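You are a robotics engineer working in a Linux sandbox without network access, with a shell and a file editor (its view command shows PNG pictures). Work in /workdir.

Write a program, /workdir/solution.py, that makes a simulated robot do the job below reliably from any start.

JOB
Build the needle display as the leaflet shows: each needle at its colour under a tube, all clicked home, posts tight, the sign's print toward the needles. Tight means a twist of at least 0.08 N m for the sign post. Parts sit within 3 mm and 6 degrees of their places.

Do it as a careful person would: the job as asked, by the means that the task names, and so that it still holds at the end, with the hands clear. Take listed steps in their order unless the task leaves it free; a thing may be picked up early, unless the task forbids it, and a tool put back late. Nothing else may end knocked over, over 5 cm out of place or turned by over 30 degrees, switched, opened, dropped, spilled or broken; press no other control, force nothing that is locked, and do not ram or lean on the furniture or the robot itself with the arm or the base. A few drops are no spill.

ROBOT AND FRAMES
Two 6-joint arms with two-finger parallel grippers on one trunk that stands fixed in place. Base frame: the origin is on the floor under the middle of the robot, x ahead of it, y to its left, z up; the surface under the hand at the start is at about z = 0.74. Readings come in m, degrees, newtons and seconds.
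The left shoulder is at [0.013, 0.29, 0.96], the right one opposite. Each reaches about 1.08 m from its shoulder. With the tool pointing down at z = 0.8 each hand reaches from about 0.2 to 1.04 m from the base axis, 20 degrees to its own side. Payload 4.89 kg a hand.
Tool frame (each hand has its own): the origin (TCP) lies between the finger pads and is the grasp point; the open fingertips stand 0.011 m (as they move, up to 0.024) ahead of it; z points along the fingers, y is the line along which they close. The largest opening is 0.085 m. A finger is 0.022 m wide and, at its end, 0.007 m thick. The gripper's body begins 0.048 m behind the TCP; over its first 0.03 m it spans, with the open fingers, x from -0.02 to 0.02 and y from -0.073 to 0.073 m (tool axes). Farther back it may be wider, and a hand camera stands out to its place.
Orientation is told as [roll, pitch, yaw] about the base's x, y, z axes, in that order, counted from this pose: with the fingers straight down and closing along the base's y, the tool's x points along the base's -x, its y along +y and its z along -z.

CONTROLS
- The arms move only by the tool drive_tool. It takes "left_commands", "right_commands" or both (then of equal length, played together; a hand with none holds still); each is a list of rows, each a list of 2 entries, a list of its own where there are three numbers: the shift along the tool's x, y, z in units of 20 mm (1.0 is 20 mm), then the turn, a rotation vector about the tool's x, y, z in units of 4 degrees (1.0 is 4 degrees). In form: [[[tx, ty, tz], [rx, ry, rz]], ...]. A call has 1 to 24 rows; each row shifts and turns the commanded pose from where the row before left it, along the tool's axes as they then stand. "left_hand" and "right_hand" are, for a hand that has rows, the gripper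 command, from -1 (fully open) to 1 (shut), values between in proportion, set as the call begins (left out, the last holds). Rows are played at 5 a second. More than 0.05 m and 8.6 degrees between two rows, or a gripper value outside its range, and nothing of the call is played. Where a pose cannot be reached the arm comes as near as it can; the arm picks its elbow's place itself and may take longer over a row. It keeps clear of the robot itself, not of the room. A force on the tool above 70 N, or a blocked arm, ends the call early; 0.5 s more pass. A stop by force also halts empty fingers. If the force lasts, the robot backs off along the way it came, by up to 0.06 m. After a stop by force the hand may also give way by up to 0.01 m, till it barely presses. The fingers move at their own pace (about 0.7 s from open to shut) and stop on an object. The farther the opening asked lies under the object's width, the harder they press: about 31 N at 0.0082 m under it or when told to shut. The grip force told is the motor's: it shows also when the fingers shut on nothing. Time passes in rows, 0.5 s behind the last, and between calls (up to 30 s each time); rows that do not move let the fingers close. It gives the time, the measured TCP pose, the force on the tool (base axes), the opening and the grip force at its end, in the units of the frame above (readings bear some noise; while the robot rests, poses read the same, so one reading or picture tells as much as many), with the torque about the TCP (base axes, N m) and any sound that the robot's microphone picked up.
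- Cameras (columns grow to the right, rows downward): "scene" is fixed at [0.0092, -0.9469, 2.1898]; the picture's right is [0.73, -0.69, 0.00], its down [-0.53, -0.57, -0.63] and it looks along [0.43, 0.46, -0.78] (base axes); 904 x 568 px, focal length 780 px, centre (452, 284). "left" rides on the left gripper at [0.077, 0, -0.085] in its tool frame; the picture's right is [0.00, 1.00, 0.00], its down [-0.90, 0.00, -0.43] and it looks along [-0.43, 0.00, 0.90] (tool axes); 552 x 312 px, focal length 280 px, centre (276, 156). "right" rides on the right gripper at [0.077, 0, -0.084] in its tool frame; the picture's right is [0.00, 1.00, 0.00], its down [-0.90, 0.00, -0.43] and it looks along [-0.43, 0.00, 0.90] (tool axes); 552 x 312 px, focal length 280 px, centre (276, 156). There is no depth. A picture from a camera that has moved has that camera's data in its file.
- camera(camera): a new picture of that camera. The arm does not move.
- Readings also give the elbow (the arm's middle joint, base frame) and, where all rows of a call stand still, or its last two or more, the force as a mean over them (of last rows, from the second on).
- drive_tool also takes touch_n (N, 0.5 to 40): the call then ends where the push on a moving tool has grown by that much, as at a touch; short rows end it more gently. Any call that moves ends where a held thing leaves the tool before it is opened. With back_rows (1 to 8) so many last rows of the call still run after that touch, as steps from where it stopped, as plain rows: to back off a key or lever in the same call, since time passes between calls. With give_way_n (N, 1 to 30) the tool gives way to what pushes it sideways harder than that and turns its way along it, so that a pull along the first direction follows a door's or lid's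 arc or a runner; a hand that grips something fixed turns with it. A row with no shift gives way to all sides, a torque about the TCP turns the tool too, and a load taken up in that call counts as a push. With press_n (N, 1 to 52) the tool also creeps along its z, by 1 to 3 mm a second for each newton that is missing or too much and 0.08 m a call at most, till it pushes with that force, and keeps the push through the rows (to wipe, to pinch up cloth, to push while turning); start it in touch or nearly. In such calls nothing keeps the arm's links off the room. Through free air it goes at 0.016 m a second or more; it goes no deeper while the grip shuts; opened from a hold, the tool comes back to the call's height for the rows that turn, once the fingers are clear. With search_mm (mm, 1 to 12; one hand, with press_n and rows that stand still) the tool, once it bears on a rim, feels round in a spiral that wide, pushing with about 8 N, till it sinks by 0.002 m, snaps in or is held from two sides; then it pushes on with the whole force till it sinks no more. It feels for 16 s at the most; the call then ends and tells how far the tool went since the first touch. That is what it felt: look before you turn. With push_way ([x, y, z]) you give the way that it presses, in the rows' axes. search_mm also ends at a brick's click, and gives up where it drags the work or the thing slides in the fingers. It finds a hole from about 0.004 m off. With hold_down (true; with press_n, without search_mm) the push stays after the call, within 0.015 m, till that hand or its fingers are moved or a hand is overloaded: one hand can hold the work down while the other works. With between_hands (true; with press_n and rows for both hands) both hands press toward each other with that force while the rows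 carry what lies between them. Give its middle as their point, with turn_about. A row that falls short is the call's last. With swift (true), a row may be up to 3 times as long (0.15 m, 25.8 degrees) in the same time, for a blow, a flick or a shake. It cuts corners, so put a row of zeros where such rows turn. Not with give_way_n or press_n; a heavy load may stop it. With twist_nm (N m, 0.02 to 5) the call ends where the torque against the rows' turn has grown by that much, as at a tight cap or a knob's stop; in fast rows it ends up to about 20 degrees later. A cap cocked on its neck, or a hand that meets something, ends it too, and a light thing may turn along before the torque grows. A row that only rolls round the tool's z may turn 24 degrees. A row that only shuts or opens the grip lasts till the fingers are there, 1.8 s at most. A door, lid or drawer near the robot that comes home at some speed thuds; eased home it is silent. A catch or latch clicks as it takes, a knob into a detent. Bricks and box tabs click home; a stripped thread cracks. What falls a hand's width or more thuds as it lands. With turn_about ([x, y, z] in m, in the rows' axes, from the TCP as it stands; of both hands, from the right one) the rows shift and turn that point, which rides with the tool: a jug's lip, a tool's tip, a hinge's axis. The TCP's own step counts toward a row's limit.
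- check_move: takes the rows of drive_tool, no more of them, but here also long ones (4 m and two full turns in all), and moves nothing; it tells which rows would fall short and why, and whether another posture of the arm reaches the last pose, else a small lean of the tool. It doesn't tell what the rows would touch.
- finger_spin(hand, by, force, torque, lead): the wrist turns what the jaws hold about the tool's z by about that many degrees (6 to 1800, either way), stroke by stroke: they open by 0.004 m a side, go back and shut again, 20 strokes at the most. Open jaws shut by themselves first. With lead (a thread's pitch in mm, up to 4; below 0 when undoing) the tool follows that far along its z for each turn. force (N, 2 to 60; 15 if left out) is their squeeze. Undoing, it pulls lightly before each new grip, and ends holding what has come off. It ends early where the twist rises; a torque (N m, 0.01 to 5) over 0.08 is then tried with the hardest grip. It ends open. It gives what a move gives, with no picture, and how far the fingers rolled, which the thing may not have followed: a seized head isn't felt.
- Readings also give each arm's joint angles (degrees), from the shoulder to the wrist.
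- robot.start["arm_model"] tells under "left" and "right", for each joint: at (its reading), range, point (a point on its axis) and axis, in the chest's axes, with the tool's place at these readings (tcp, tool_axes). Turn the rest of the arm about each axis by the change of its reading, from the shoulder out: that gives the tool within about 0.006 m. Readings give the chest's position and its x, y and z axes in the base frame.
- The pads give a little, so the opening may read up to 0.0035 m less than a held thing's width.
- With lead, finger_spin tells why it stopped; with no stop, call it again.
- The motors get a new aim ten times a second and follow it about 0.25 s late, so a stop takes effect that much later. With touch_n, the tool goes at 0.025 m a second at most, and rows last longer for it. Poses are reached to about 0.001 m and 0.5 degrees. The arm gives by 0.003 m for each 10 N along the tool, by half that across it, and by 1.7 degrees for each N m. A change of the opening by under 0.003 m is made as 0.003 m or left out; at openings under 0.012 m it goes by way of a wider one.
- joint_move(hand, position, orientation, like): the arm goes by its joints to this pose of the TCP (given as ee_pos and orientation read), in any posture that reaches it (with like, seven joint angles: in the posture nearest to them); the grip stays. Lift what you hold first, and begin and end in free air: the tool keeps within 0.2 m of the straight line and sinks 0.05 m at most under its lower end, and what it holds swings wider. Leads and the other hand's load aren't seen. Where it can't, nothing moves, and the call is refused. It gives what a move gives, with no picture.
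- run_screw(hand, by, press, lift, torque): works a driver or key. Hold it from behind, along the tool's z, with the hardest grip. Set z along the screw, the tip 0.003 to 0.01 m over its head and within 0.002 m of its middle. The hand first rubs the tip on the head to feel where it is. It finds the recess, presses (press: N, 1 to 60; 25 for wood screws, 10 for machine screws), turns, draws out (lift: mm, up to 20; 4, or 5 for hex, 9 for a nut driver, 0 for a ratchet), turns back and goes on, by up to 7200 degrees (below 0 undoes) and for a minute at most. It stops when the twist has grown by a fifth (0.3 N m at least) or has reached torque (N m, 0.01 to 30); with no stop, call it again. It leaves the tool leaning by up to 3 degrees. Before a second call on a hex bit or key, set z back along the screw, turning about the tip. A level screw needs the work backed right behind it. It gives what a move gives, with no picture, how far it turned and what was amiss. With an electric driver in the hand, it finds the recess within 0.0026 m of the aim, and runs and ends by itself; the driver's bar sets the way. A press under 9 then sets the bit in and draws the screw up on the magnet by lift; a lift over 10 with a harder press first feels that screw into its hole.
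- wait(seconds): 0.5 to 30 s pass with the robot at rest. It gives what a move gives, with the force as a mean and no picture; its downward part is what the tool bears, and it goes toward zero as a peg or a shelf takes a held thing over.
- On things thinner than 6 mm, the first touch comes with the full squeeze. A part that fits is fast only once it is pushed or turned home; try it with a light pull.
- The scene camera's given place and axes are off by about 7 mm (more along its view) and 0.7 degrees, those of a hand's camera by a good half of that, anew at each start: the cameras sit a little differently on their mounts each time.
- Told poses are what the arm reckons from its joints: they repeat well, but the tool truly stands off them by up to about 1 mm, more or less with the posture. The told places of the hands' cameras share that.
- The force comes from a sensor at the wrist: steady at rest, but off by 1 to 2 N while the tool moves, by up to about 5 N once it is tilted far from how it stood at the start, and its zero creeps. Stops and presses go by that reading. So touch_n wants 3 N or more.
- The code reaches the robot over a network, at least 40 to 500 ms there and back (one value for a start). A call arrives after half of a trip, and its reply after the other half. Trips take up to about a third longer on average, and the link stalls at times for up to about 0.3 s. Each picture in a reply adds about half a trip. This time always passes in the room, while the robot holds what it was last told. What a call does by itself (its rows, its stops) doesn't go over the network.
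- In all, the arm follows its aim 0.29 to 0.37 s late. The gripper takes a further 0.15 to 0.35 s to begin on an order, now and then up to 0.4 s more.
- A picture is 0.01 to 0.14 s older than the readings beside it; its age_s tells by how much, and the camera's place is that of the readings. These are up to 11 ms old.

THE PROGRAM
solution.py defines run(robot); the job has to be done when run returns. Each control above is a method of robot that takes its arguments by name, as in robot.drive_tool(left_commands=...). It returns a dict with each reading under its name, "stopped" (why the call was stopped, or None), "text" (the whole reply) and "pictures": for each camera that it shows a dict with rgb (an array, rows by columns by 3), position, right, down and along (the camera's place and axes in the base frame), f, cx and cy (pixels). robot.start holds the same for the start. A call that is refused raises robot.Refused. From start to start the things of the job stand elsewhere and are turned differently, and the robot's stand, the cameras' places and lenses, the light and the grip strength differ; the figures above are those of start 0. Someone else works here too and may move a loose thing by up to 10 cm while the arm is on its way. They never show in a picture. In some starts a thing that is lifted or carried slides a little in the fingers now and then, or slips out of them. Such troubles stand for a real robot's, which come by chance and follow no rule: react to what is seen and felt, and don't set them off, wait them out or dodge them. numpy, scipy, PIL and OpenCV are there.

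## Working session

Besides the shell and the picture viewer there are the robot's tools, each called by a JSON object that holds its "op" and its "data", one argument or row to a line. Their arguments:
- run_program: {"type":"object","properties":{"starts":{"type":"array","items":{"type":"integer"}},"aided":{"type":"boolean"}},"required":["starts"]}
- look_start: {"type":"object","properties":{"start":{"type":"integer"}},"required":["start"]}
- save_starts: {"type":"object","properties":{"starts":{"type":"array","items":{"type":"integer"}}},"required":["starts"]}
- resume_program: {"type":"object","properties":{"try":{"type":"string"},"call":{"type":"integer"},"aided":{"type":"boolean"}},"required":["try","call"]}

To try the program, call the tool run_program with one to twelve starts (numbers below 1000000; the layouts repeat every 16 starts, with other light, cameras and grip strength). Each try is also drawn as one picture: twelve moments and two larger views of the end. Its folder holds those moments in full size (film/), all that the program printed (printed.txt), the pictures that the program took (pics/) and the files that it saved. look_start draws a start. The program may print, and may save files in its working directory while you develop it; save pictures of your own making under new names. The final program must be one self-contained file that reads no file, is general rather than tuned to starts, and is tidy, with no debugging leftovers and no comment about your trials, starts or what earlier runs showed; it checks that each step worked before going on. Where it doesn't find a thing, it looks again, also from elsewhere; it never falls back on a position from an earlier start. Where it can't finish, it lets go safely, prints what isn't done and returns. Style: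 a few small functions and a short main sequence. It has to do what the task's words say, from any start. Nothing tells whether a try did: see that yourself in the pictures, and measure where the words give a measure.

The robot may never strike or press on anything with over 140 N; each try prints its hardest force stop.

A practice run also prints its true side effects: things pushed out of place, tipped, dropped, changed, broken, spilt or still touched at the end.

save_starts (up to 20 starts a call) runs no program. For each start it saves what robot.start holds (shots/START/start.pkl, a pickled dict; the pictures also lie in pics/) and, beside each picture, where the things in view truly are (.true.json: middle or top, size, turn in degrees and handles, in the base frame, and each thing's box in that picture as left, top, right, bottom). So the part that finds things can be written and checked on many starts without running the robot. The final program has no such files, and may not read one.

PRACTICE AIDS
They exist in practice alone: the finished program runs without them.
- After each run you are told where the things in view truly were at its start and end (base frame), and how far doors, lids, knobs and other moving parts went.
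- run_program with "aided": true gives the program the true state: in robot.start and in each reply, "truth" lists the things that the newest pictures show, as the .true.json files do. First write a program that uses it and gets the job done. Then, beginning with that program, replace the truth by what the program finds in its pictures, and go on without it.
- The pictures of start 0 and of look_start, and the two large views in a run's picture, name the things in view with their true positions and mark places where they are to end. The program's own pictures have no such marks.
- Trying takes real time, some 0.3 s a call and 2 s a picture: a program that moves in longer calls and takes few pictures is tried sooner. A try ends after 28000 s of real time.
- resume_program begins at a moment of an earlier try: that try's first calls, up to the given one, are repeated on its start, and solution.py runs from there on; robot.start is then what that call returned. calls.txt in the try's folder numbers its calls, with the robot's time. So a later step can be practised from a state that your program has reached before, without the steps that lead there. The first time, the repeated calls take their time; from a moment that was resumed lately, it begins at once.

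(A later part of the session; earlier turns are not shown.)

{"op": "run_program", "data": {
  "starts": [50,51,54,62,53,61],
  "aided": true
}}

```text
start 50: the program ran to its end; ended at 1563 s after 756 calls; force stops 0; side effects: none; picture: runs/018_start50/film.png
truly, at the start (base frame, m): header sign middle [0.708, 0.022, 0.757], turned -78.0 degrees; white sample needle middle [0.903, 0.401, 0.779], turned -70.0 degrees; pink sample needle middle [0.859, 0.36, 0.779], turned -70.0 degrees; yellow sample needle middle [0.919, 0.358, 0.779], turned -70.0 degrees; green sample needle middle [0.827, 0.445, 0.779], turned -70.0 degrees; blue sample needle middle [0.874, 0.318, 0.779], turned -70.0 degrees; purple sample needle middle [0.843, 0.402, 0.779], turned -70.0 degrees; orange sample needle middle [0.888, 0.443, 0.779], turned -70.0 degrees; cover tube middle [0.724, -0.164, 0.752], turned 103.0 degrees; cover tube middle [0.721, -0.2, 0.752], turned -61.0 degrees; cover tube middle [0.782, -0.288, 0.789], turned -90.0 degrees; cover tube middle [0.708, -0.319, 0.752], turned -34.0 degrees; cover tube middle [0.836, -0.16, 0.762], turned -14.0 degrees; cover tube middle [0.904, -0.242, 0.761], turned 158.0 degrees; cover tube middle [0.887, -0.289, 0.752], turned 0.0 degrees; sign post middle [0.95, -0.22, 0.805], turned -90.0 degrees
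truly, at the end (base frame, m): header sign middle [0.927, 0.049, 0.876], turned -90.0 degrees; white sample needle middle [0.886, 0.176, 0.799], turned -93.0 degrees; pink sample needle middle [0.886, 0.134, 0.799], turned -84.0 degrees; yellow sample needle middle [0.885, 0.092, 0.799], turned -118.0 degrees; green sample needle middle [0.885, 0.05, 0.799], turned -90.0 degrees; blue sample needle middle [0.885, 0.008, 0.799], turned -122.0 degrees; purple sample needle middle [0.885, -0.034, 0.799], turned -38.0 degrees; orange sample needle middle [0.884, -0.076, 0.799], turned -107.0 degrees; cover tube middle [0.885, -0.034, 0.802], turned 151.0 degrees; cover tube middle [0.885, 0.008, 0.802], turned 59.0 degrees; cover tube middle [0.886, 0.176, 0.802], turned -58.0 degrees; cover tube middle [0.886, 0.134, 0.802], turned 43.0 degrees; cover tube middle [0.885, 0.092, 0.802], turned -118.0 degrees; cover tube middle [0.885, 0.05, 0.802], turned -120.0 degrees; cover tube middle [0.884, -0.076, 0.802], turned 153.0 degrees; sign post middle [0.926, -0.109, 0.815], turned -89.0 degrees
Setback: a part slipped out of the fingers.
cpu 138

start 51: the program ran to its end; ended at 1549 s after 617 calls; force stops 0; side effects: none; picture: runs/018_start51/film.png
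truly, at the start (base frame, m): header sign middle [0.707, -0.057, 0.757], turned -110.0 degrees; white sample needle middle [0.86, 0.27, 0.779], turned -89.0 degrees; pink sample needle middle [0.805, 0.247, 0.779], turned -89.0 degrees; yellow sample needle middle [0.861, 0.225, 0.779], turned -89.0 degrees; green sample needle middle [0.803, 0.337, 0.779], turned -89.0 degrees; blue sample needle middle [0.806, 0.202, 0.779], turned -89.0 degrees; purple sample needle middle [0.804, 0.292, 0.779], turned -89.0 degrees; orange sample needle middle [0.859, 0.315, 0.779], turned -89.0 degrees; cover tube middle [0.63, -0.262, 0.752], turned 112.0 degrees; cover tube middle [0.643, -0.327, 0.752], turned 147.0 degrees; cover tube middle [0.658, -0.391, 0.761], turned 109.0 degrees; cover tube middle [0.717, -0.545, 0.752], turned -136.0 degrees; cover tube middle [0.733, -0.33, 0.764], turned -18.0 degrees; cover tube middle [0.829, -0.406, 0.752], turned 137.0 degrees; cover tube middle [0.763, -0.479, 0.752], turned -86.0 degrees; sign post middle [1.041, -0.214, 0.805], turned -107.0 degrees
truly, at the end (base frame, m): header sign middle [0.876, -0.051, 0.876], turned -91.0 degrees; white sample needle middle [0.835, 0.076, 0.799], turned -104.0 degrees; pink sample needle middle [0.835, 0.034, 0.799], turned -105.0 degrees; yellow sample needle middle [0.834, -0.008, 0.799], turned -125.0 degrees; green sample needle middle [0.834, -0.05, 0.799], turned -119.0 degrees; blue sample needle middle [0.833, -0.092, 0.799], turned -139.0 degrees; purple sample needle middle [0.833, -0.134, 0.799], turned 173.0 degrees; orange sample needle middle [0.832, -0.176, 0.799], turned -120.0 degrees; cover tube middle [0.833, -0.134, 0.802], turned -15.0 degrees; cover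 tube middle [0.834, -0.008, 0.802], turned -31.0 degrees; cover tube middle [0.835, 0.076, 0.802], turned 149.0 degrees; cover tube middle [0.834, -0.05, 0.802], turned 150.0 degrees; cover tube middle [0.833, -0.092, 0.802], turned 164.0 degrees; cover tube middle [0.835, 0.034, 0.802], turned 89.0 degrees; cover tube middle [0.832, -0.176, 0.802], turned -1.0 degrees; sign post middle [0.874, -0.209, 0.815], turned -107.0 degrees
cpu 118

start 54: the program ran to its end; ended at 1648 s after 667 calls; force stops 0; side effects: none; picture: runs/018_start54/film.png
truly, at the start (base frame, m): header sign middle [0.669, 0.02, 0.757], turned 90.0 degrees; white sample needle middle [0.836, 0.267, 0.779], turned -104.0 degrees; pink sample needle middle [0.776, 0.259, 0.779], turned -104.0 degrees; yellow sample needle middle [0.825, 0.224, 0.779], turned -104.0 degrees; green sample needle middle [0.798, 0.347, 0.779], turned -104.0 degrees; blue sample needle middle [0.765, 0.216, 0.779], turned -104.0 degrees; purple sample needle middle [0.787, 0.303, 0.779], turned -104.0 degrees; orange sample needle middle [0.847, 0.311, 0.779], turned -104.0 degrees; cover tube middle [0.792, -0.27, 0.752], turned -135.0 degrees; cover tube middle [0.694, -0.363, 0.752], turned -169.0 degrees; cover tube middle [0.666, -0.421, 0.752], turned 144.0 degrees; cover tube middle [0.745, -0.536, 0.752], turned -126.0 degrees; cover tube middle [0.881, -0.354, 0.752], turned 170.0 degrees; cover tube middle [0.81, -0.401, 0.789], turned -95.0 degrees; cover tube middle [0.857, -0.472, 0.752], turned -19.0 degrees; sign post middle [0.931, -0.296, 0.805], turned -94.0 degrees
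truly, at the end (base frame, m): header sign middle [0.877, -0.052, 0.876], turned -90.0 degrees; white sample needle middle [0.835, 0.075, 0.799], turned -124.0 degrees; pink sample needle middle [0.835, 0.033, 0.799], turned -123.0 degrees; yellow sample needle middle [0.835, -0.009, 0.799], turned -123.0 degrees; green sample needle middle [0.834, -0.051, 0.799], turned -137.0 degrees; blue sample needle middle [0.834, -0.093, 0.799], turned -138.0 degrees; purple sample needle middle [0.833, -0.135, 0.799], turned 178.0 degrees; orange sample needle middle [0.833, -0.177, 0.799], turned -119.0 degrees; cover tube middle [0.834, -0.093, 0.802], turned -105.0 degrees; cover tube middle [0.835, -0.009, 0.802], turned -104.0 degrees; cover tube middle [0.835, 0.033, 0.802], turned -118.0 degrees; cover tube middle [0.834, -0.051, 0.802], turned 30.0 degrees; cover tube middle [0.833, -0.177, 0.802], turned -2.0 degrees; cover tube middle [0.835, 0.075, 0.802], turned -49.0 degrees; cover tube middle [0.833, -0.135, 0.802], turned 16.0 degrees; sign post middle [0.878, 0.107, 0.815], turned -62.0 degrees
cpu 109

start 62: the program ran to its end; ended at 1964 s after 789 calls; force stops 0; side effects: none; picture: runs/018_start62/film.png
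truly, at the start (base frame, m): header sign middle [0.697, 0.004, 0.757], turned -113.0 degrees; white sample needle middle [0.773, 0.337, 0.779], turned -74.0 degrees; pink sample needle middle [0.725, 0.3, 0.779], turned -74.0 degrees; yellow sample needle middle [0.785, 0.293, 0.779], turned -74.0 degrees; green sample needle middle [0.701, 0.387, 0.779], turned -74.0 degrees; blue sample needle middle [0.737, 0.257, 0.779], turned -74.0 degrees; purple sample needle middle [0.713, 0.343, 0.779], turned -74.0 degrees; orange sample needle middle [0.761, 0.38, 0.779], turned -74.0 degrees; cover tube middle [0.709, -0.206, 0.752], turned 117.0 degrees; cover tube middle [0.689, -0.287, 0.752], turned -93.0 degrees; cover tube middle [0.732, -0.337, 0.789], turned -90.0 degrees; cover tube middle [0.694, -0.374, 0.752], turned 93.0 degrees; cover tube middle [0.776, -0.237, 0.764], turned 165.0 degrees; cover tube middle [0.836, -0.288, 0.752], turned 88.0 degrees; cover tube middle [0.854, -0.385, 0.752], turned 169.0 degrees; sign post middle [0.994, -0.254, 0.805], turned -58.0 degrees
truly, at the end (base frame, m): header sign middle [0.877, 0.0, 0.876], turned -90.0 degrees; white sample needle middle [0.835, 0.126, 0.799], turned -89.0 degrees; pink sample needle middle [0.835, 0.084, 0.799], turned -87.0 degrees; yellow sample needle middle [0.835, 0.042, 0.799], turned -125.0 degrees; green sample needle middle [0.835, 0.0, 0.799], turned -103.0 degrees; blue sample needle middle [0.835, -0.042, 0.799], turned -140.0 degrees; purple sample needle middle [0.835, -0.084, 0.799], turned 173.0 degrees; orange sample needle middle [0.835, -0.126, 0.799], turned -104.0 degrees; cover tube middle [0.835, -0.042, 0.802], turned -60.0 degrees; cover tube middle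 [0.835, -0.084, 0.802], turned -131.0 degrees; cover tube middle [0.835, 0.126, 0.802], turned -60.0 degrees; cover tube middle [0.835, -0.126, 0.802], turned -150.0 degrees; cover tube middle [0.835, 0.0, 0.802], turned -61.0 degrees; cover tube middle [0.835, 0.084, 0.802], turned -121.0 degrees; cover tube middle [0.835, 0.042, 0.802], turned -152.0 degrees; sign post middle [0.876, 0.158, 0.815], turned -27.0 degrees
Setback: a part is not where it was.
Setback: the fingers did not get hold of a part.
cpu 186

start 53: the program ran to its end; ended at 1428 s after 589 calls; force stops 0; side effects: none; picture: runs/018_start53/film.png
truly, at the start (base frame, m): header sign middle [0.668, 0.134, 0.757], turned -75.0 degrees; white sample needle middle [0.898, 0.334, 0.779], turned -61.0 degrees; pink sample needle middle [0.86, 0.287, 0.779], turned -61.0 degrees; yellow sample needle middle [0.92, 0.295, 0.779], turned -61.0 degrees; green sample needle middle [0.817, 0.366, 0.779], turned -61.0 degrees; blue sample needle middle [0.882, 0.248, 0.779], turned -61.0 degrees; purple sample needle middle [0.838, 0.327, 0.779], turned -61.0 degrees; orange sample needle middle [0.876, 0.373, 0.779], turned -61.0 degrees; cover tube middle [0.744, -0.202, 0.752], turned 75.0 degrees; cover tube middle [0.64, -0.269, 0.752], turned -1.0 degrees; cover tube middle [0.655, -0.325, 0.752], turned 106.0 degrees; cover tube middle [0.654, -0.383, 0.752], turned -163.0 degrees; cover tube middle [0.755, -0.163, 0.752], turned 49.0 degrees; cover tube middle [0.818, -0.342, 0.789], turned -99.0 degrees; cover tube middle [0.79, -0.387, 0.764], turned -27.0 degrees; sign post middle [0.915, -0.307, 0.805], turned -102.0 degrees
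truly, at the end (base frame, m): header sign middle [0.877, -0.001, 0.876], turned -89.0 degrees; white sample needle middle [0.835, 0.125, 0.799], turned -78.0 degrees; pink sample needle middle [0.835, 0.083, 0.799], turned -75.0 degrees; yellow sample needle middle [0.836, 0.041, 0.799], turned -42.0 degrees; green sample needle middle [0.836, -0.001, 0.799], turned -76.0 degrees; blue sample needle middle [0.837, -0.043, 0.799], turned -60.0 degrees; purple sample needle middle [0.837, -0.085, 0.799], turned -59.0 degrees; orange sample needle middle [0.837, -0.127, 0.799], turned -91.0 degrees; cover tube middle [0.837, -0.043, 0.802], turned 91.0 degrees; cover tube middle [0.837, -0.085, 0.802], turned -89.0 degrees; cover tube middle [0.836, 0.041, 0.802], turned -132.0 degrees; cover tube middle [0.835, 0.083, 0.802], turned -123.0 degrees; cover tube middle [0.836, -0.001, 0.802], turned -132.0 degrees; cover tube middle [0.835, 0.125, 0.802], turned -68.0 degrees; cover tube middle [0.837, -0.127, 0.802], turned -180.0 degrees; sign post middle [0.877, 0.157, 0.815], turned -65.0 degrees
cpu 109

start 61: the program ran to its end; ended at 1369 s after 579 calls; force stops 0; side effects: none; picture: runs/018_start61/film.png
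truly, at the start (base frame, m): header sign middle [0.665, 0.033, 0.757], turned -76.0 degrees; white sample needle middle [0.867, 0.371, 0.779], turned -85.0 degrees; pink sample needle middle [0.813, 0.344, 0.779], turned -85.0 degrees; yellow sample needle middle [0.871, 0.326, 0.779], turned -85.0 degrees; green sample needle middle [0.805, 0.434, 0.779], turned -85.0 degrees; blue sample needle middle [0.817, 0.299, 0.779], turned -85.0 degrees; purple sample needle middle [0.809, 0.389, 0.779], turned -85.0 degrees; orange sample needle middle [0.863, 0.416, 0.779], turned -85.0 degrees; cover tube middle [0.627, -0.214, 0.752], turned 125.0 degrees; cover tube middle [0.619, -0.274, 0.752], turned 71.0 degrees; cover tube middle [0.677, -0.298, 0.752], turned -97.0 degrees; cover tube middle [0.711, -0.464, 0.752], turned 140.0 degrees; cover tube middle [0.832, -0.331, 0.789], turned -91.0 degrees; cover tube middle [0.831, -0.376, 0.789], turned -91.0 degrees; cover tube middle [0.83, -0.448, 0.764], turned 82.0 degrees; sign post middle [0.924, -0.303, 0.805], turned -60.0 degrees
truly, at the end (base frame, m): header sign middle [0.878, -0.001, 0.876], turned -90.0 degrees; white sample needle middle [0.837, 0.125, 0.799], turned -99.0 degrees; pink sample needle middle [0.837, 0.083, 0.799], turned -99.0 degrees; yellow sample needle middle [0.836, 0.041, 0.799], turned -123.0 degrees; green sample needle middle [0.836, -0.001, 0.799], turned -120.0 degrees; blue sample needle middle [0.836, -0.043, 0.799], turned -132.0 degrees; purple sample needle middle [0.836, -0.085, 0.799], turned -176.0 degrees; orange sample needle middle [0.836, -0.127, 0.799], turned -114.0 degrees; cover tube middle [0.836, 0.041, 0.802], turned -118.0 degrees; cover tube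 middle [0.836, -0.001, 0.802], turned -118.0 degrees; cover tube middle [0.836, -0.085, 0.802], turned -116.0 degrees; cover tube middle [0.836, -0.043, 0.802], turned 106.0 degrees; cover tube middle [0.837, 0.125, 0.802], turned -1.0 degrees; cover tube middle [0.837, 0.083, 0.802], turned -16.0 degrees; cover tube middle [0.836, -0.127, 0.802], turned -120.0 degrees; sign post middle [0.879, 0.157, 0.815], turned -29.0 degrees
cpu 103
```

```bash
cd /workdir && python3 brief.py runs/018_start{50,51,54,62,53,61}
```

```text
== runs/018_start50

#53 survey si67 tu62 tu62 tu61 tu61 tu59 tu57 tu55 po68 po64 or69 pu47 bl43 gr53 ye59 pi48 wh54 [863.4,51.0] 
#53 orN L|15 m7.2 c.51[0,-1,0] h[0,1,-0] t7.1 P?* H[0.6,-0.4,-4.1] 
#79 puN L|15 m7.2 c.44[1,0,0] h[1,0,0] t7.0 P* H[0.1,0.6,-0.5] 
#97 blN L|15 m7.4 c.46[1,-1,0] h[1,1,0] t7.3 P* H[0.1,0.1,-0.3] 
#118 grN L|15 m7.4 c.38[1,-1,0] h[0,0,-1] t6.8 P?* H[0.6,0.0,-5.3] 
#143 yeN L|15 m7.4 c.49[1,-1,0] h[0,0,-0] t7.1 P* H[-0.0,0.3,-0.3] 
#165 piN L|15 m7.5 c.40[-0,-1,0] h[0,0,-1] t6.1 P* H[-0.5,0.5,-1.4] 
#187 whN L|15 m7.5 c.43[0,-1,0] h[-1,0,-0] t11.7 S-6.3* H[-2.3,0.3,-0.6] 
#214 whT R|35 m7.1 c.51[-1,1,0] h[-1,-1,0] h[-0,-0,0] t11.8 S?-6.5 P* H[-0.3,-1.2,-1.8] 
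#251 piT R_38 m6.9 c.60[0,0,0] h[-0,-0,0] t11.9 S-7.0* H[-0.0,-0.8,-1.1] 
#272 yeT R_52 m4.3 c.61[0,0,2] h[-1,-2,-2] t11.6 S-8.7* H[-0.8,-3.4,-3.1] 
#296 grT R~w22:90 m4.1 c.65[1,1,0] t10.4 
#312 grT R_52 m6.2 c.57[1,1,0] h[-1,-0,-1] t6.0 P* H[-0.2,-1.1,-1.4] 
#335 blT R~w22:90 m3.9 c.50[1,-0,0] t7.6 
#355 blT R_52 m6.2 c.58[0,0,0] h[0,-0,-0] t11.1 S-7.8* H[-0.7,-1.9,-2.7] 
#379 puT R~w22:65 m4.6 c.49[0,-0,0] t8.7 
#399 puT R_45 m6.9 c.57[-0,0,0] h[-0,-1,-1] t10.4 S?-6.0 P* H[0.1,-2.0,-2.5] 
#424 orT R~w22:65 m2.8 c.57[-0,1,0] t8.0 
#437 orT R_45 m7.1 c.59[-0,-0,0] h[0,-1,-1] t12.2 S-8.2* H[-0.7,-1.8,-2.0] 
#465 leP R|45 m6.9 c.65 t13.1 t6.1 H[1.0,-0.8,0.2] stroke lean 0 rows 25 T. T. T. T. T. T. T. T13 T3 
#542 riP R|15 m7.5 c.72[-0,0,-0] 
!! #563 insert a part slipped out of the fingers 
#607 survey si66 po74 [863.3,51.0] 
#615 riP R|15 m7.4 c.61[-0,1,0] h[-1,0,-0] t13.0 t9.8 t10.9 t5.9 H[-1.3,-0.9,-0.1] stroke lean 10 rows 16 T. T. T. T. T. T. T. T. T. T. T. T15 T2 
#720 siS L|35 m6.5 c.70[1,-0,0] h[-0,-0,1] h[-0,0,-0] t6.2 H[-0.1,-0.1,0.2]
== runs/018_start51

#53 survey si64 tu72 tu71 tu63 tu62 tu59 tu58 tu57 po67 po54 or65 pu44 bl38 gr50 ye68 pi51 wh55 [813.8,-49.4] 
#53 orN L|25 m7.0 c.57[-0,0,0] h[-0,1,0] t11.8 S-6.8* H[-1.5,1.2,-1.0] 
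#75 puN L|15 m7.2 c.47[0,-1,0] h[0,0,-1] t12.7 S-7.7* H[-1.6,0.2,-1.0] 
#97 blN L|15 m7.3 c.43[0,-1,0] h[1,-1,-0] t7.2 P* H[-0.1,0.0,-0.9] 
#117 grN L|15 m7.4 c.42[0,-1,0] h[0,-0,-1] t6.7 P* H[-0.1,0.8,-1.3] 
#140 yeN L|15 m7.4 c.53[-0,-0,0] h[0,-0,-0] t10.7 S-5.5* H[-0.7,0.4,-0.8] 
#158 piN L|15 m7.5 c.48[1,-1,0] h[1,0,-1] t6.8 P* H[0.1,0.5,-0.7] 
#180 whN L|15 m7.5 c.44[-0,-1,0] h[-0,0,-0] t10.8 S-5.4* H[-1.0,1.0,-0.6] 
#207 whT R_38 m7.2 c.65[-0,0,1] h[-1,-1,1] h[-1,-0,1] t11.6 S-6.4* H[-2.0,-1.6,-0.8] 
#237 piT R_52 m6.8 c.60[0,1,0] h[-1,-1,-0] t6.8 P* H[-0.9,-2.1,-0.7] 
#260 yeT R_52 m6.4 c.58[0,1,0] h[-1,-1,-3] t10.2 S-7.6* H[-1.0,-1.9,-3.4] 
#281 grT R_52 m6.1 c.57[1,1,0] h[-0,-0,-0] t11.6 S-7.4* H[-1.1,-1.6,-1.8] 
#305 blT R~w75:90 m4.6 c.71[2,0,0] t7.9 
#323 blT R_38 m7.0 c.60[1,2,0] h[-1,-1,-2] t11.5 S-8.1* H[-1.4,-1.4,-2.6] 
#341 puT R~w22:90 m4.4 c.53[2,1,0] t7.7 
#361 puT R_52 m6.3 c.57[0,0,0] h[0,-1,-0] t12.5 S-8.5* H[-0.2,-1.9,-2.0] 
#379 orT R~w22:90 m4.3 c.56[0,1,0] t7.7 
#399 orT R_52 m6.8 c.59[1,2,0] h[-0,-0,-1] t11.3 S-7.9* H[-1.5,-1.9,-2.6] 
#427 leP R|25 m7.3 c.62 t12.9 t6.3 H[0.7,-0.7,0.2] stroke lean 0 rows 25 T. T. T. T. T. T. T. T14 T3 
#508 riP R|25 m7.3 c.64[1,1,-0] h[0,1,0] h[1,1,0] t13.5 t5.8 H[-0.0,-0.7,0.3] stroke lean 0 rows 25 T. T. T. T. T. T. T. T13 T3 
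#583 siS R|25 m6.9 c.76[1,2,0] h[-0,2,-0] h[2,-0,-1] t21.1 t6.1 H[0.3,0.8,0.1]
== runs/018_start54

#53 survey si67 tu64 tu61 tu61 tu60 tu58 tu57 tu50 po75 po73 or63 pu39 bl30 gr43 ye50 pi47 wh45 [814.8,-48.8] 
#53 orN L|25 m7.0 c.56[1,1,0] h[2,1,0] t10.7 S-4.8* H[-1.3,0.2,-0.1] 
#75 puN L|15 m7.2 c.44[0,1,0] h[0,1,0] t6.1* H[-0.6,-0.1,0.1] 
#97 blN L|15 m7.3 c.39[1,1,0] h[1,1,0] t13.2 S-7.3* H[-1.0,0.1,-0.1] 
#120 grN L|15 m7.4 c.40[0,1,0] h[0,1,0] t7.3 P* H[-0.4,0.3,-0.1] 
#143 yeN L|15 m7.4 c.51[-0,1,0] h[-0,2,0] t11.9 S-5.4* H[-1.8,0.3,0.5] 
#162 piN L|15 m7.5 c.42[-0,1,0] h[1,2,0] t11.6 S-5.8* H[-1.0,0.5,-0.2] 
#182 whN L|15 m7.5 c.40[-0,2,0] h[-1,2,0] t12.7 S-5.7 P* H[-1.4,0.8,-0.7] 
#209 whT R|15 m7.4 c.43[2,2,0] h[1,-0,1] t10.9 S-5.9* H[-0.6,-0.7,-1.0] 
#231 piT R_38 m7.1 c.61[2,1,0] h[0,-1,-1] t10.2 S-4.6 P* H[-1.1,-1.2,-1.4] 
#257 yeT R_45 m6.9 c.60[2,1,0] h[0,-0,2] t14.1 t14.0 S-7.6* H[-1.4,-1.7,0.4] 
#283 grT R_45 m6.9 c.60[1,1,0] h[1,-1,-0] t11.7 S-7.2* H[-1.2,-1.8,-1.5] 
#302 blT R_52 m6.6 c.60[2,0,0] h[-0,-0,2] t13.6 S-6.8* H[-1.3,-1.4,0.8] 
#323 puT R~w75:90 m4.6 c.57[3,1,0] t8.3 
#342 puT R_38 m6.9 c.26[-2,2,0]RE 
#348 puT R_52 m6.7 c.59[2,1,0]RE 
#354 puT R_38 m6.9 c.58[2,2,0] h[1,-0,-1] t10.2 S-6.3* H[-0.8,-1.9,-2.1] 
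#376 orT R~w22:90 m3.5 c.62[3,1,0] t9.0 
#393 orT R_52 m6.2 c.61[2,2,0] h[1,0,-0] t12.2 S-7.8* H[-1.4,-1.8,-1.6] 
#418 leP R|25 m7.3 c.48[1,2,-0] h[1,0,0] h[1,0,-0] t13.0 t5.8 H[-0.4,-0.7,1.4] stroke lean 0 rows 25 T. T. T. T. T. T. T. T13 T3 
#500 riP R|15 m7.6 c.46 t12.8 t10.9 t11.0 t9.9 t11.1 t11.1 t11.0 t11.0 t11.0 t11.3 t11.2 t6.1 H[0.0,-1.7,-0.1] stroke lean 0 rows 25 T. T. T. T. T. T. T. T14 T3 
#630 siS L|25 m6.8 B[-3.2,-0.4] c.74[1,1,0] h[1,2,0] h[-0,1,0] t6.8 H[-0.3,-0.6,0.8]
== runs/018_start62

#54 survey si63 tu66 tu65 tu64 tu62 tu61 tu59 tu48 po70 po60 or58 pu50 bl43 gr51 ye62 pi47 wh58 [814.0,-1.4] 
#54 orN L|15 m7.3 c.52[-2,-0,0] h[-1,1,-1] t6.8 P* H[-0.0,0.7,-0.2] 
#74 puN L|15 m7.1 c.45[-1,0,0] h[-1,0,-0] t11.3 S-6.8* H[0.4,0.7,-1.5] 
#94 blN L|15 m7.3 c.44[-1,-0,0] h[0,0,-0] t7.0 P* H[0.0,0.5,-3.2] 
#115 grN L|15 m7.3 c.43[-1,-1,0] h[-1,1,-0] t6.5 P?* H[1.5,0.2,-6.0] 
#138 yeN L|15 m7.3 c.56[-0,-0,0] h[-1,0,-0] t7.0 P* H[0.3,0.3,-2.0] 
#160 piN L|15 m7.5 c.47[-0,0,0] h[-0,0,-0] t6.9 P* H[0.8,-0.0,-0.7] 
#179 whN L|15 m7.5 c.49[-1,-0,0] h[-1,0,0] t11.3 S-5.5* H[-1.2,0.5,-0.2] 
#206 whT R|15 m7.3 c.38[0,-1,0] h[0,-1,-1] t6.2 P* H[-0.7,0.3,-1.3] 
#227 piT R~w75:90 m4.5 c.54[1,-1,0] t8.4 
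#246 piT R_52 m6.6 c.57[1,-1,0] h[-0,-1,-2] t9.7 S-6.8* H[-0.9,-0.8,-3.1] 
#270 yeT R~w22:90 m4.5 c.53[-0,-1,0] t8.3 
#287 yeT R_45 m6.9 
!! #294 look_closely a part is not where it was 
#338 survey si70 tu67 tu65 tu64 tu62 tu60 po72 po62 [813.5,-1.4] 
#342 yeT R_45 m6.9 c.60[0,-1,0] h[0,-2,-1] t10.6 S?-6.3 P* H[-1.7,-1.2,-3.2] 
#370 grT R~w22:90 m4.1 c.57[0,-0,0] t8.0 
#386 grT R_52 m6.8 c.54[1,-0,0] 
!! #395 pick_up the fingers did not get hold of a part 
#439 survey si63 tu65 tu64 tu64 tu63 po71 po60 [813.5,-1.2] 
#443 grT R_52 m6.8 c.56[1,-1,0] h[-0,-2,-2] t9.4 P* H[-1.1,-1.0,-2.6] 
#471 blT R~w22:90 m4.4 c.61[2,-1,0] t8.0 
#488 blT R_52 m6.4 c.54[1,-2,0] h[1,-2,-2] t3.5 P* H[-1.1,-0.4,-3.9] 
#510 puT R~w22:90 m3.3 c.64[2,-2,0] t7.9 
#526 puT R_52 m6.9 c.59[1,-2,0] h[-0,-2,-1] t10.3 S-6.8* H[-1.3,-0.2,-2.5] 
#549 orT R~w75:90 m4.5 c.65[2,-1,0] t8.0 
#565 orT R_45 m6.9 c.57[1,-1,0] h[-1,-2,-0] t10.8 S-7.3* H[-1.9,-0.8,-2.6] 
#593 leP R|25 m7.2 c.67[1,-1,-0] h[1,-1,0] h[1,-1,-0] t13.0 t6.3 H[0.0,0.2,0.3] stroke lean 0 rows 25 T. T. T. T. T. T. T. T13 T2 
#676 riP R|25 m7.4 c.69 t13.4 t5.9 H[0.5,0.4,0.3] stroke lean 0 rows 25 T. T. T. T. T. T. T. T13 T3 
#747 siS L|25 m6.9 c.84[-0,0,0] h[0,1,-0] h[1,0,1] t11.3 S?-5.5 S?-0.9 S0.3 H[4.5,-2.0,-0.2]
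== runs/018_start53

#53 survey si70 tu66 tu62 tu58 tu57 tu57 tu56 tu53 po73 po70 or56 pu48 bl34 gr52 ye63 pi51 wh51 [813.1,-1.1] 
#53 orN L|15 m7.3 c.51[-0,1,0] h[-1,-0,-0] t7.5 P* H[-0.4,0.5,0.3] 
#75 puN L|15 m7.3 c.48[0,-0,0] h[-0,-0,-0] t7.0 P* H[-0.2,-0.1,-0.0] 
#94 blN L|15 m7.4 c.42[0,0,0] h[-1,-0,0] t7.6 P* H[0.2,-0.1,0.3] 
#117 grN L|15 m7.4 c.40[-1,-0,0] h[-1,0,0] t7.5 P* H[0.1,-0.1,0.0] 
#141 yeN L|15 m7.3 c.52[-0,0,0] h[-1,-0,0] t10.8 S-5.0* H[-0.8,0.1,-0.2] 
#162 piN L|15 m7.6 c.49[0,-0,0] h[-1,-1,0] t7.4 P* H[-0.2,0.1,-0.0] 
#182 whN L|15 m7.6 c.45[-0,-0,0] h[-0,-1,0] t7.1 P* H[-0.3,-0.2,-0.2] 
#204 whT R|15 m7.3 c.34[0,-2,0] h[-0,1,-0] t6.6 P* H[0.1,1.4,-0.8] 
#230 piT R_52 m6.5 c.58[1,-1,0] h[0,1,-1] t12.0 S-7.4* H[0.3,2.7,-1.4] 
#248 yeT R_38 m7.1 c.58[-1,-2,0] h[0,1,-1] t11.6 S-6.8* H[-0.1,2.8,-1.2] 
#268 grT R_38 m3.2 c.57[0,-1,0] h[1,3,-3] t27.2 t22.8 S-13.1 P S-7.9* H[1.3,5.2,-4.3] 
#292 blT R_45 m6.9 c.61[-0,-1,0] h[-0,-0,1] t12.4 S-7.0* H[-0.4,0.7,-0.6] 
#314 puT R~w22:115 m4.6 c.59[0,-1,0] t8.3 
#333 puT R_52 m6.2 c.60[0,-1,0] h[0,-0,-0] t6.4 P* H[-0.2,1.2,-1.0] 
#353 orT R~w75:90 m4.6 c.69[2,-2,0] t8.5 
#369 orT R_38 m6.8 c.59[-0,-1,0] h[1,1,-1] t28.7 t25.0 S-13.3 P S-8.0* H[1.0,2.0,-2.6] 
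#398 leP R|25 m7.2 c.61[-0,-2,-0] h[0,-0,0] h[-1,1,0] t13.0 t6.1 H[-0.4,1.2,0.1] stroke lean 0 rows 25 T. T. T. T. T. T. T. T13 T3 
#474 riP R|15 m7.6 c.48 t12.9 t9.6 t6.0 H[-0.5,0.3,-0.1] stroke lean 0 rows 25 T. T. T. T. T. T. T. T12 T2 
#551 siS L|25 m6.9 c.80[-1,-0,0] h[1,-1,1] h[-0,-0,0] t8.1 H[0.5,-0.2,2.1]
== runs/018_start61

#53 survey si75 tu67 tu67 tu65 tu63 tu59 tu57 tu56 po77 po62 or69 pu57 bl54 gr57 ye72 pi60 wh67 [814.1,-1.6] 
#53 orN L|15 m7.3 c.53[-2,1,0] h[-1,2,-0] t11.1 S-3.9 P* H[-0.9,1.0,-0.1] 
#74 puN L|15 m7.2 c.52[-0,1,0] h[1,1,-0] t11.4 S-5.5* H[-0.2,0.1,-0.1] 
#97 blN L|15 m7.4 c.48[0,1,0] h[0,2,-0] t10.8 S-4.8* H[-1.0,0.2,0.0] 
#117 grN L|15 m7.4 c.46[-0,-0,0] h[1,1,0] t7.8 P* H[-0.1,0.7,0.1] 
#137 yeN L|15 m7.5 c.59[-1,1,0] h[-1,2,-0] t10.5 S-5.3* H[-1.8,0.5,-0.8] 
#157 piN L|15 m7.5 c.51[-1,1,0] h[0,1,-0] t11.5 S-5.3* H[-0.5,0.9,0.2] 
#180 whN L|15 m7.5 c.51[-1,1,0] h[-1,2,0] t7.3 P* H[-0.7,0.6,-0.1] 
#207 whT R|15 m7.3 c.44[1,-1,0] h[1,0,0] t6.3 P* H[0.2,0.9,-1.0] 
#230 piT R|15 m7.2 c.45[0,-1,0] h[1,0,-1] t11.1 S?-5.3 P* H[1.2,1.8,-1.5] 
#256 yeT R_38 m7.1 c.59[1,-1,0] h[-0,-1,0] t11.7 S-5.0 P* H[-1.6,0.4,-0.7] 
#275 grT R_38 m7.1 c.64[1,-1,0] h[0,-0,0] t12.1 S-5.5 P* H[-1.1,0.7,-0.7] 
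#299 blT R_38 m7.1 c.64[1,-1,0] h[-1,-1,-1] t11.6 S-7.2* H[-1.3,-0.3,-1.6] 
#320 puT R_38 m7.0 c.64[1,-1,0] h[-0,-1,-1] t10.7 S-7.0* H[-1.0,0.7,-2.3] 
#343 orT R~w22:90 m4.5 c.65[-0,-2,0] t7.8 
#356 orT R_52 m6.2 c.64[1,-1,0] h[-0,-1,-2] t9.1 P* H[-1.2,0.4,-3.0] 
#384 leP R|25 m7.2 c.48[0,-1,-0] h[0,-1,-0] h[1,-0,0] t13.0 t6.1 H[-0.5,1.3,0.1] stroke lean 0 rows 25 T. T. T. T. T. T. T. T13 T2 
#464 riP R|15 m7.5 c.64 t12.4 t6.2 H[0.3,0.8,-0.4] stroke lean 0 rows 25 T. T. T. T. T. T. T. T14 T3 
#541 siS L|25 m6.9 c.83[-0,1,0] h[0,1,-0] h[1,1,0] t21.5 t6.7 H[0.0,0.3,0.7]
```

View /workdir/runs/018_start62/film.png

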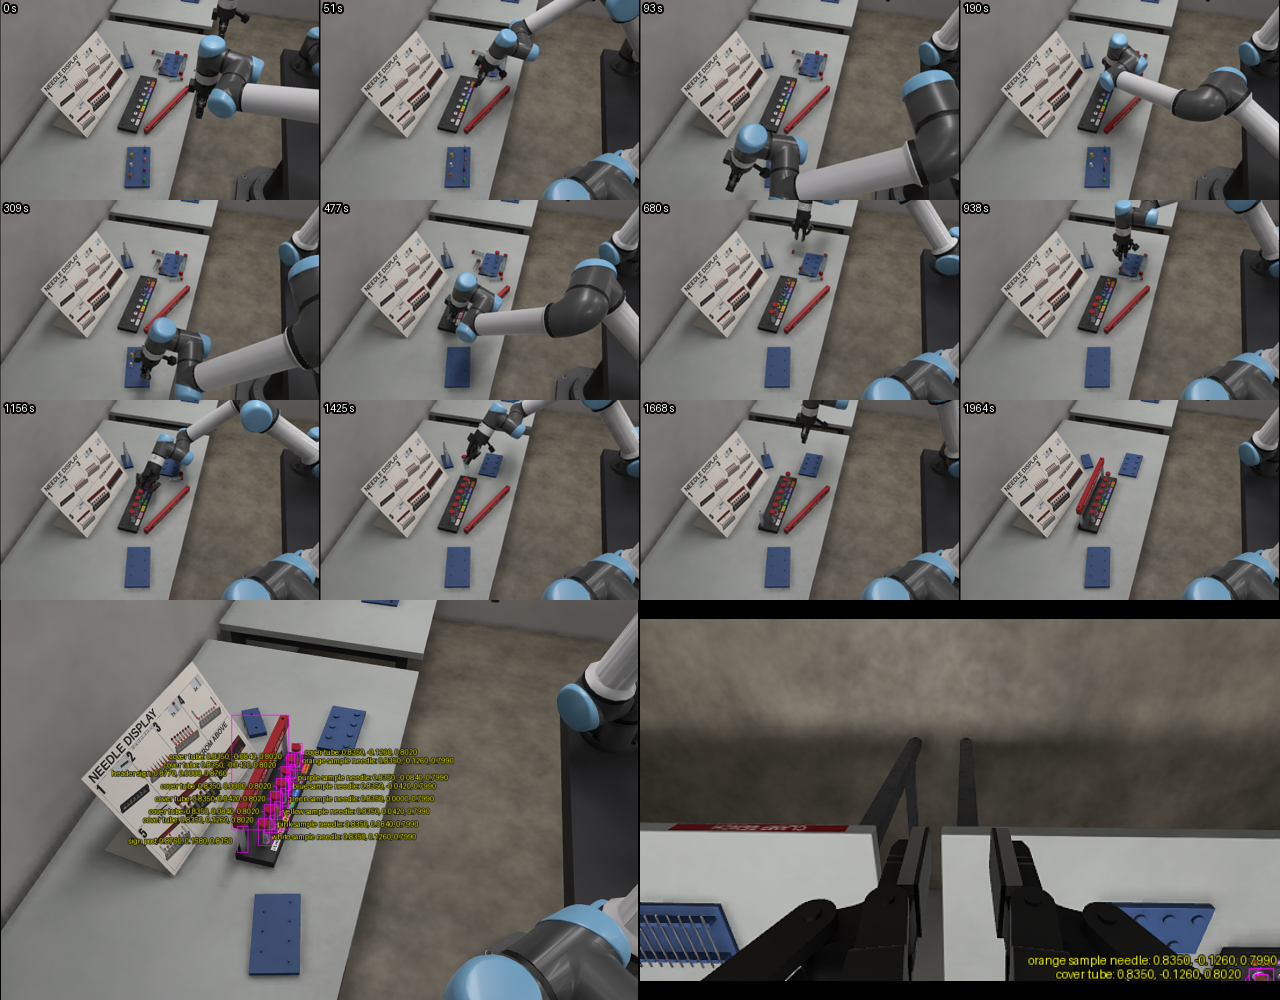

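```bash
cd /workdir && grep -n -A14 '^#542' runs/018_start50/log.txt | cut -c1-190; echo; grep -A3 '^#607' runs/018_start50/log.txt| cut -c1-190; echo; grep -A16 '^#270' runs/018_start62/log.txt | cut -c1-190;  grep -A3 '^#338' runs/018_start62/log.txt | cut -c1-190; echo; grep -A18 '^#370' runs/018_start62/log.txt | cut -c1-190; grep -A5 '^#439' runs/018_start62/log.txt | cut -c1-190; grep -A14 '^#747' runs/018_start62/log.txt | cut -c1-220
```

```text
216:#542 choose right_post right insert from [950.0,-220.0,802.0] stand lean 15 w 16 merit 7.5
217-  base moved [-0.4,1.0] yaw 0.03
218-  close 0.72 moved [-0.4,0.8,0.0] 0.0deg err [-0,0,-0] tilt 0/0 
219-   #556 r t1196 {'touch_n': 4} off [0.1,-0.3,0.1] 0.3deg F [0.8,0.3,-0.1] T [-0.04,0.11,0.02] gap 24.4 
220-   #557 r t1197 ('grip', 0) off [0.0,0.0,0.2] 0.0deg F [1.0,0.1,0.1] T [0.0,0.13,0.03] gap 16.1 
221-   #563 r t1206 ('grip', None) off [0.6,-0.0,-0.7] 0.2deg F [0.9,-0.1,-0.6] T [0.01,0.1,0.05] gap 0.0 row 1: the held thing left the tool
222-  !! #563 insert a part slipped out of the fingers
223-  !! #563 fill a part slipped out of the fingers
224-   #564 l t1207 ('grip', 0.0308) off [0.1,0.1,0.0] 0.0deg F [0.2,0.7,0.0] T [-0.11,0.02,0.03] gap 30.8 
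225-   #566 r t1210 ('grip', 0.006) off [0.0,-0.1,-0.1] 0.1deg F [0.9,-0.1,-0.6] T [0.01,0.09,0.03] gap 6.0 
226-   #568 r t1213 ('grip', 0.0852) off [0.0,0.1,0.1] 0.1deg F [1.0,0.0,-0.5] T [0.01,0.09,0.04] gap 84.9 
227-   #587 l t1240 ('grip', 0.0852) off [-0.2,0.1,0.0] 0.0deg F [0.0,0.5,-0.5] T [-0.07,0.0,0.03] gap 85.1 
228-#607 survey si66 po74 [863.3,51.0]
229-  inspected
230-  inspected

#607 survey si66 po74 [863.3,51.0]
  inspected
  inspected
#615 choose right_post right insert from [928.0,-107.0,816.0] stand lean 15 w 16 merit 7.4

#270 choose yellow_tube right lay_down from [886.0,-392.0,752.0] lie lean 90 w 22 merit 4.5
  close 0.53 moved [0.1,-0.3,0.0] 0.1deg err [-0,-1,0] tilt 90/90 
   #279 r t695 {'touch_n': 4} off [-0.4,-0.8,-0.5] 0.2deg F [0.3,-0.1,0.6] T [0.03,0.03,0.03] gap 30.4 
   #280 r t697 ('grip', 0) off [0.0,0.0,0.1] 0.0deg F [0.7,0.0,0.6] T [0.01,0.08,0.03] gap 24.7 
   #285 r t708 {'touch_n': 3} off [1.0,0.1,8.3] 0.3deg F [0.3,0.2,0.9] T [0.04,0.04,0.02] gap 24.7 row 17: TOUCH
   #286 r t710 ('grip', 0.030699999999999998) off [-0.2,0.2,-0.2] 0.4deg F [1.0,-0.3,0.2] T [0.04,0.12,0.02] gap 30.4 
#287 choose yellow_tube right insert from [778.0,-496.0,752.0] lie lean 45 w 24 merit 6.9
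  base moved [0.1,0.3] yaw 0.09
  !! #294 look_closely a part is not where it was
  !! #294 fill a part is not where it was
   #295 l t734 ('grip', 0.0242) off [-0.4,0.2,0.1] 0.1deg F [0.7,0.4,0.1] T [-0.03,0.09,0.0] gap 24.3 
   #297 r t737 ('grip', 0.0394) off [-0.1,0.1,0.2] 0.1deg F [-0.9,-0.1,0.0] T [0.01,-0.15,0.0] gap 39.5 
   #299 r t740 ('grip', 0.0852) off [-0.1,0.1,0.1] 0.1deg F [-1.3,-0.8,0.1] T [0.08,-0.19,-0.09] gap 85.1 
   #318 l t775 ('grip', 0.0852) off [0.3,-0.2,0.1] 0.1deg F [0.3,0.0,0.0] T [0.02,0.03,0.0] gap 84.7 
#338 survey si70 tu67 tu65 tu64 tu62 tu60 po72 po62 [813.5,-1.4]
  inspected
#342 choose yellow_tube right insert from [785.0,-486.0,752.0] lie lean 45 w 24 merit 6.9
#338 survey si70 tu67 tu65 tu64 tu62 tu60 po72 po62 [813.5,-1.4]
  inspected
#342 choose yellow_tube right insert from [785.0,-486.0,752.0] lie lean 45 w 24 merit 6.9
  base moved [2.3,-1.0] yaw 0.03

#370 choose green_tube right lay_down from [804.0,-255.0,764.0] lie lean 90 w 22 merit 4.1
  close 0.57 moved [0.1,0.1,0.0] 0.2deg err [0,-0,0] tilt 90/90 
   #379 r t947 {'touch_n': 4} off [-0.5,-0.7,0.9] 0.6deg F [0.6,0.2,0.2] T [-0.04,0.05,0.03] gap 30.4 
   #380 r t949 ('grip', 0) off [-0.1,-0.1,0.1] 0.0deg F [0.6,-0.5,0.0] T [0.01,0.03,0.03] gap 23.9 
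   #384 r t960 {'touch_n': 3} off [-0.5,0.3,8.0] 0.1deg F [0.5,-0.1,0.7] T [0.03,0.05,0.03] gap 23.9 row 17: TOUCH
   #385 r t962 ('grip', 0.029900000000000003) off [0.0,0.0,0.0] 0.5deg F [0.1,0.2,0.3] T [-0.03,-0.03,0.04] gap 30.0 
#386 choose green_tube right insert from [890.0,-433.0,752.0] lie lean 52 w 24 merit 6.8
  base moved [0.2,-0.3] yaw 0.09
  close 0.54 moved [0.7,0.6,0.0] 0.0deg err [1,-0,0] tilt 90/90 
   #394 r t986 {'touch_n': 4} off [-0.2,-0.4,-1.0] 0.2deg F [-1.9,0.4,0.0] T [-0.04,-0.25,-0.12] gap 33.1 
   #395 r t988 ('grip', 0) off [0.0,0.0,0.1] 0.5deg F [-2.1,1.0,-0.1] T [-0.1,-0.28,-0.14] gap 0.0 
  !! #395 pick_up the fingers did not get hold of a part
  !! #395 insert the fingers did not get hold of a part
  !! #395 fill the fingers did not get hold of a part
   #396 l t989 ('grip', 0.0907) off [0.3,-0.2,0.0] 0.0deg F [0.4,0.2,-0.6] T [-0.01,0.07,0.0] gap 84.7 
   #398 r t992 ('grip', 0.006) off [0.1,0.0,0.0] 0.0deg F [-1.9,0.8,-0.1] T [-0.08,-0.25,-0.12] gap 6.1 
   #400 r t996 ('grip', 0.0852) off [0.0,0.0,0.1] 0.0deg F [-2.0,-0.1,-0.7] T [0.05,-0.28,-0.14] gap 84.7 
   #419 l t1031 ('grip', 0.0852) off [0.1,0.0,-0.1] 0.0deg F [0.2,0.4,0.0] T [-0.04,0.03,0.01] gap 84.7 
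#439 survey si63 tu65 tu64 tu64 tu63 po71 po60 [813.5,-1.2]
#439 survey si63 tu65 tu64 tu64 tu63 po71 po60 [813.5,-1.2]
  inspected
#443 choose green_tube right insert from [895.0,-507.0,752.0] lie lean 52 w 24 merit 6.8
  base moved [2.2,-1.2] yaw 0.04
  close 0.56 moved [-0.4,0.0,0.0] 0.3deg err [1,-1,0] tilt 90/90 
   #457 r t1127 {'touch_n': 4} off [0.0,0.0,0.6] 0.5deg F [-1.5,-0.1,-0.1] T [0.02,-0.24,-0.08] gap 33.4 
#747 choose sign left insert from [698.0,4.0,757.0] stand lean 25 w 20 merit 6.9
  base moved [-2.0,1.5] yaw 0.43
  close 0.84 moved [-1.0,0.3,0.0] 0.0deg err [-0,0,0] tilt 0/0 
   #761 l t1866 {'touch_n': 4} off [-0.4,0.3,-0.0] 0.4deg F [1.2,0.8,0.4] T [-0.08,0.17,-0.01] gap 28.5 
   #762 l t1868 ('grip', 0) off [0.2,-0.1,0.3] 0.6deg F [0.8,0.8,1.2] T [-0.11,0.14,0.01] gap 20.1 
  held err [0,1,-0] tilt 0/1
  held err [1,0,1] tilt 15/15
  base moved [0.2,-0.2] yaw 0.47
   #774 l t1894 {'touch_n': 4} off [0.3,0.2,11.3] 0.3deg F [2.1,0.5,-2.2] T [-0.09,0.16,-0.05] gap 20.1 row 8: TOUCH
   #775 l t1912 {'press_n': 10, 'search_mm': 3} off [5.8,-0.6,-5.5] 3.3deg F [-6.8,1.5,7.1] T [-0.05,0.39,0.66] gap 21.3  the left went: [0.0058, -0.0002, -0.0005]
   #777 l t1931 {'press_n': 10, 'search_mm': 5} off [0.0,-0.4,-0.9] 2.5deg F [3.6,4.2,5.9] T [0.02,-0.09,0.63] gap 22.4  the left went: [-0.0004, -0.0005, -0.0005]
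   #779 l t1941 {'press_n': 10, 'search_mm': 7} off [5.5,-1.2,0.3] 1.9deg F [-5.2,2.7,0.8] T [-0.05,0.27,0.34] gap 22.8 row 3: SANK the left went: [0.0057, -0.0012, 0.0003]
  home [4.5,-2.0,-0.2]
   #782 l t1944 ('grip', 0.0288) off [0.1,0.2,0.2] 0.5deg F [1.1,1.7,0.7] T [-0.18,0.15,-0.02] gap 28.9 
  inspected
```

```bash
cd /workdir && for d in runs/01[45678]_*; do [ -f $d/log.txt ] && echo "$d carries $(grep -c "('grip', 0) off" $d/log.txt) chooses $(grep -c choose $d/log.txt) :: $(awk '/choose/{c=$3} /held thing left|slipped/{if(c!=l)printf "%s ",c; l=c}' $d/log.txt) :: $(grep -h Setback $d/printed.txt | sed 's/Setback: //' | cut -c1-28 | tr '\n' '|')"; done
```

```text
runs/014_start31 carries 51 chooses 0 ::  :: 
runs/015_start32 carries 41 chooses 0 ::  :: 
runs/015_start34 carries 3 chooses 9 ::  :: 
runs/015_start37 carries 3 chooses 7 ::  :: 
runs/015_start40 carries 42 chooses 0 ::  :: 
runs/015_start41 carries 2 chooses 10 ::  :: 
runs/015_start45 carries 38 chooses 6 :: choose  :: 
runs/016_start33 carries 42 chooses 24 :: purple_needle  :: a part slipped out of the fi|the purple needle did not go|the green tube did not go in|
runs/016_start34 carries 0 chooses 0 ::  :: 
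runs/016_start35 carries 0 chooses 0 ::  :: 
runs/016_start36 carries 42 chooses 24 :: yellow_needle sign  :: a part slipped out of the fi|a part slipped out of the fi|
runs/016_start37 carries 7 chooses 14 ::  :: a part is not where it was.|a part is not where it was.|a part is not where it was.|a part is not where it was.|a part is not where it was.|a part is not where it was.|a part is not where it was.|
runs/016_start38 carries 0 chooses 0 ::  :: 
runs/016_start39 carries 40 chooses 23 ::  :: the fingers did not get hold|a part is not where it was.|
runs/016_start41 carries 38 chooses 20 ::  :: 
runs/016_start42 carries 39 chooses 21 ::  :: 
runs/016_start43 carries 37 chooses 20 ::  :: 
runs/016_start44 carries 38 chooses 23 ::  :: the fingers met something on|the fingers met something on|
runs/016_start45 carries 27 chooses 24 ::  :: the left post is not in its |no part for the right post i|no part for the right post i|no part for the right post i|a part is not where it was.|no part for the right post i|no part for the right post i|no part for the right post i|
runs/017_start34 carries 3 chooses 3 ::  :: 
runs/017_start35 carries 2 chooses 3 :: left_post  :: a part slipped out of the fi|no part for the right post i|
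runs/017_start38 carries 3 chooses 3 ::  :: 
runs/017_start46 carries 3 chooses 3 ::  :: 
runs/017_start47 carries 3 chooses 3 ::  :: 
runs/017_start48 carries 3 chooses 3 ::  :: 
runs/018_start50 carries 44 chooses 22 :: right_post  :: a part slipped out of the fi|
runs/018_start51 carries 38 chooses 20 ::  :: 
runs/018_start53 carries 37 chooses 19 ::  :: 
runs/018_start54 carries 37 chooses 21 ::  :: 
runs/018_start61 carries 36 chooses 18 ::  :: 
runs/018_start62 carries 42 chooses 25 ::  :: a part is not where it was.|the fingers did not get hold|
```

```bash
cd /workdir && grep -l crack runs/*/log.txt; grep -h "twist_nm" runs/018_start51/log.txt | cut -c1-230 | sed -n '6,9p;15,18p'; grep -h -o "heard.*" runs/01[68]_*/log.txt | sort | uniq -c; awk 'length>120{print FILENAME": "FNR": "length}' src/*.py
```

```text
   #494 l t1244 {'twist_nm': 0.15} off [0.2,0.0,-0.1] 0.3deg F [2.9,-0.8,0.0] T [0.29,-0.14,-0.01] gap 16.0 
   #498 l t1258 {'twist_nm': 0.15} off [-0.2,-0.3,-0.8] 0.2deg F [-0.8,-1.5,-2.4] T [0.24,-0.09,-0.03] gap 15.6 
   #502 l t1269 {'twist_nm': 0.15} off [0.2,0.5,-0.2] 91.2deg F [-0.7,-1.9,0.2] T [0.31,-0.03,-0.17] gap 15.6 row 14: the torque grew by the amount asked
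   #506 l t1277 {'twist_nm': 0.15} off [0.3,-0.1,0.1] 176.7deg F [-0.5,-2.0,0.1] T [0.28,-0.08,-0.16] gap 15.6 row 3: the torque grew by the amount asked
   #569 r t1438 {'twist_nm': 0.15} off [-0.0,0.3,-0.2] 0.2deg F [0.8,-3.8,-1.8] T [0.2,-0.09,0.01] gap 15.6 
   #573 r t1451 {'twist_nm': 0.15} off [1.3,0.1,0.2] 0.5deg F [3.9,-2.0,-1.5] T [0.21,-0.07,0.03] gap 16.0 
   #577 r t1462 {'twist_nm': 0.15} off [-0.5,1.2,-0.1] 95.6deg F [-0.9,-1.4,-1.9] T [0.18,-0.1,-0.09] gap 15.6 row 13: the torque grew by the amount asked
   #581 r t1469 {'twist_nm': 0.15} off [0.2,-0.4,0.2] 171.9deg F [-1.0,-2.4,-1.8] T [0.17,-0.08,-0.12] gap 15.6 row 3: the torque grew by the amount asked
      1 heard: pop
    204 heard: snap
src/d_view.py: 14: 129
src/f_find.py: 192: 121
src/h_pick.py: 143: 122
src/i_job.py: 264: 124
```

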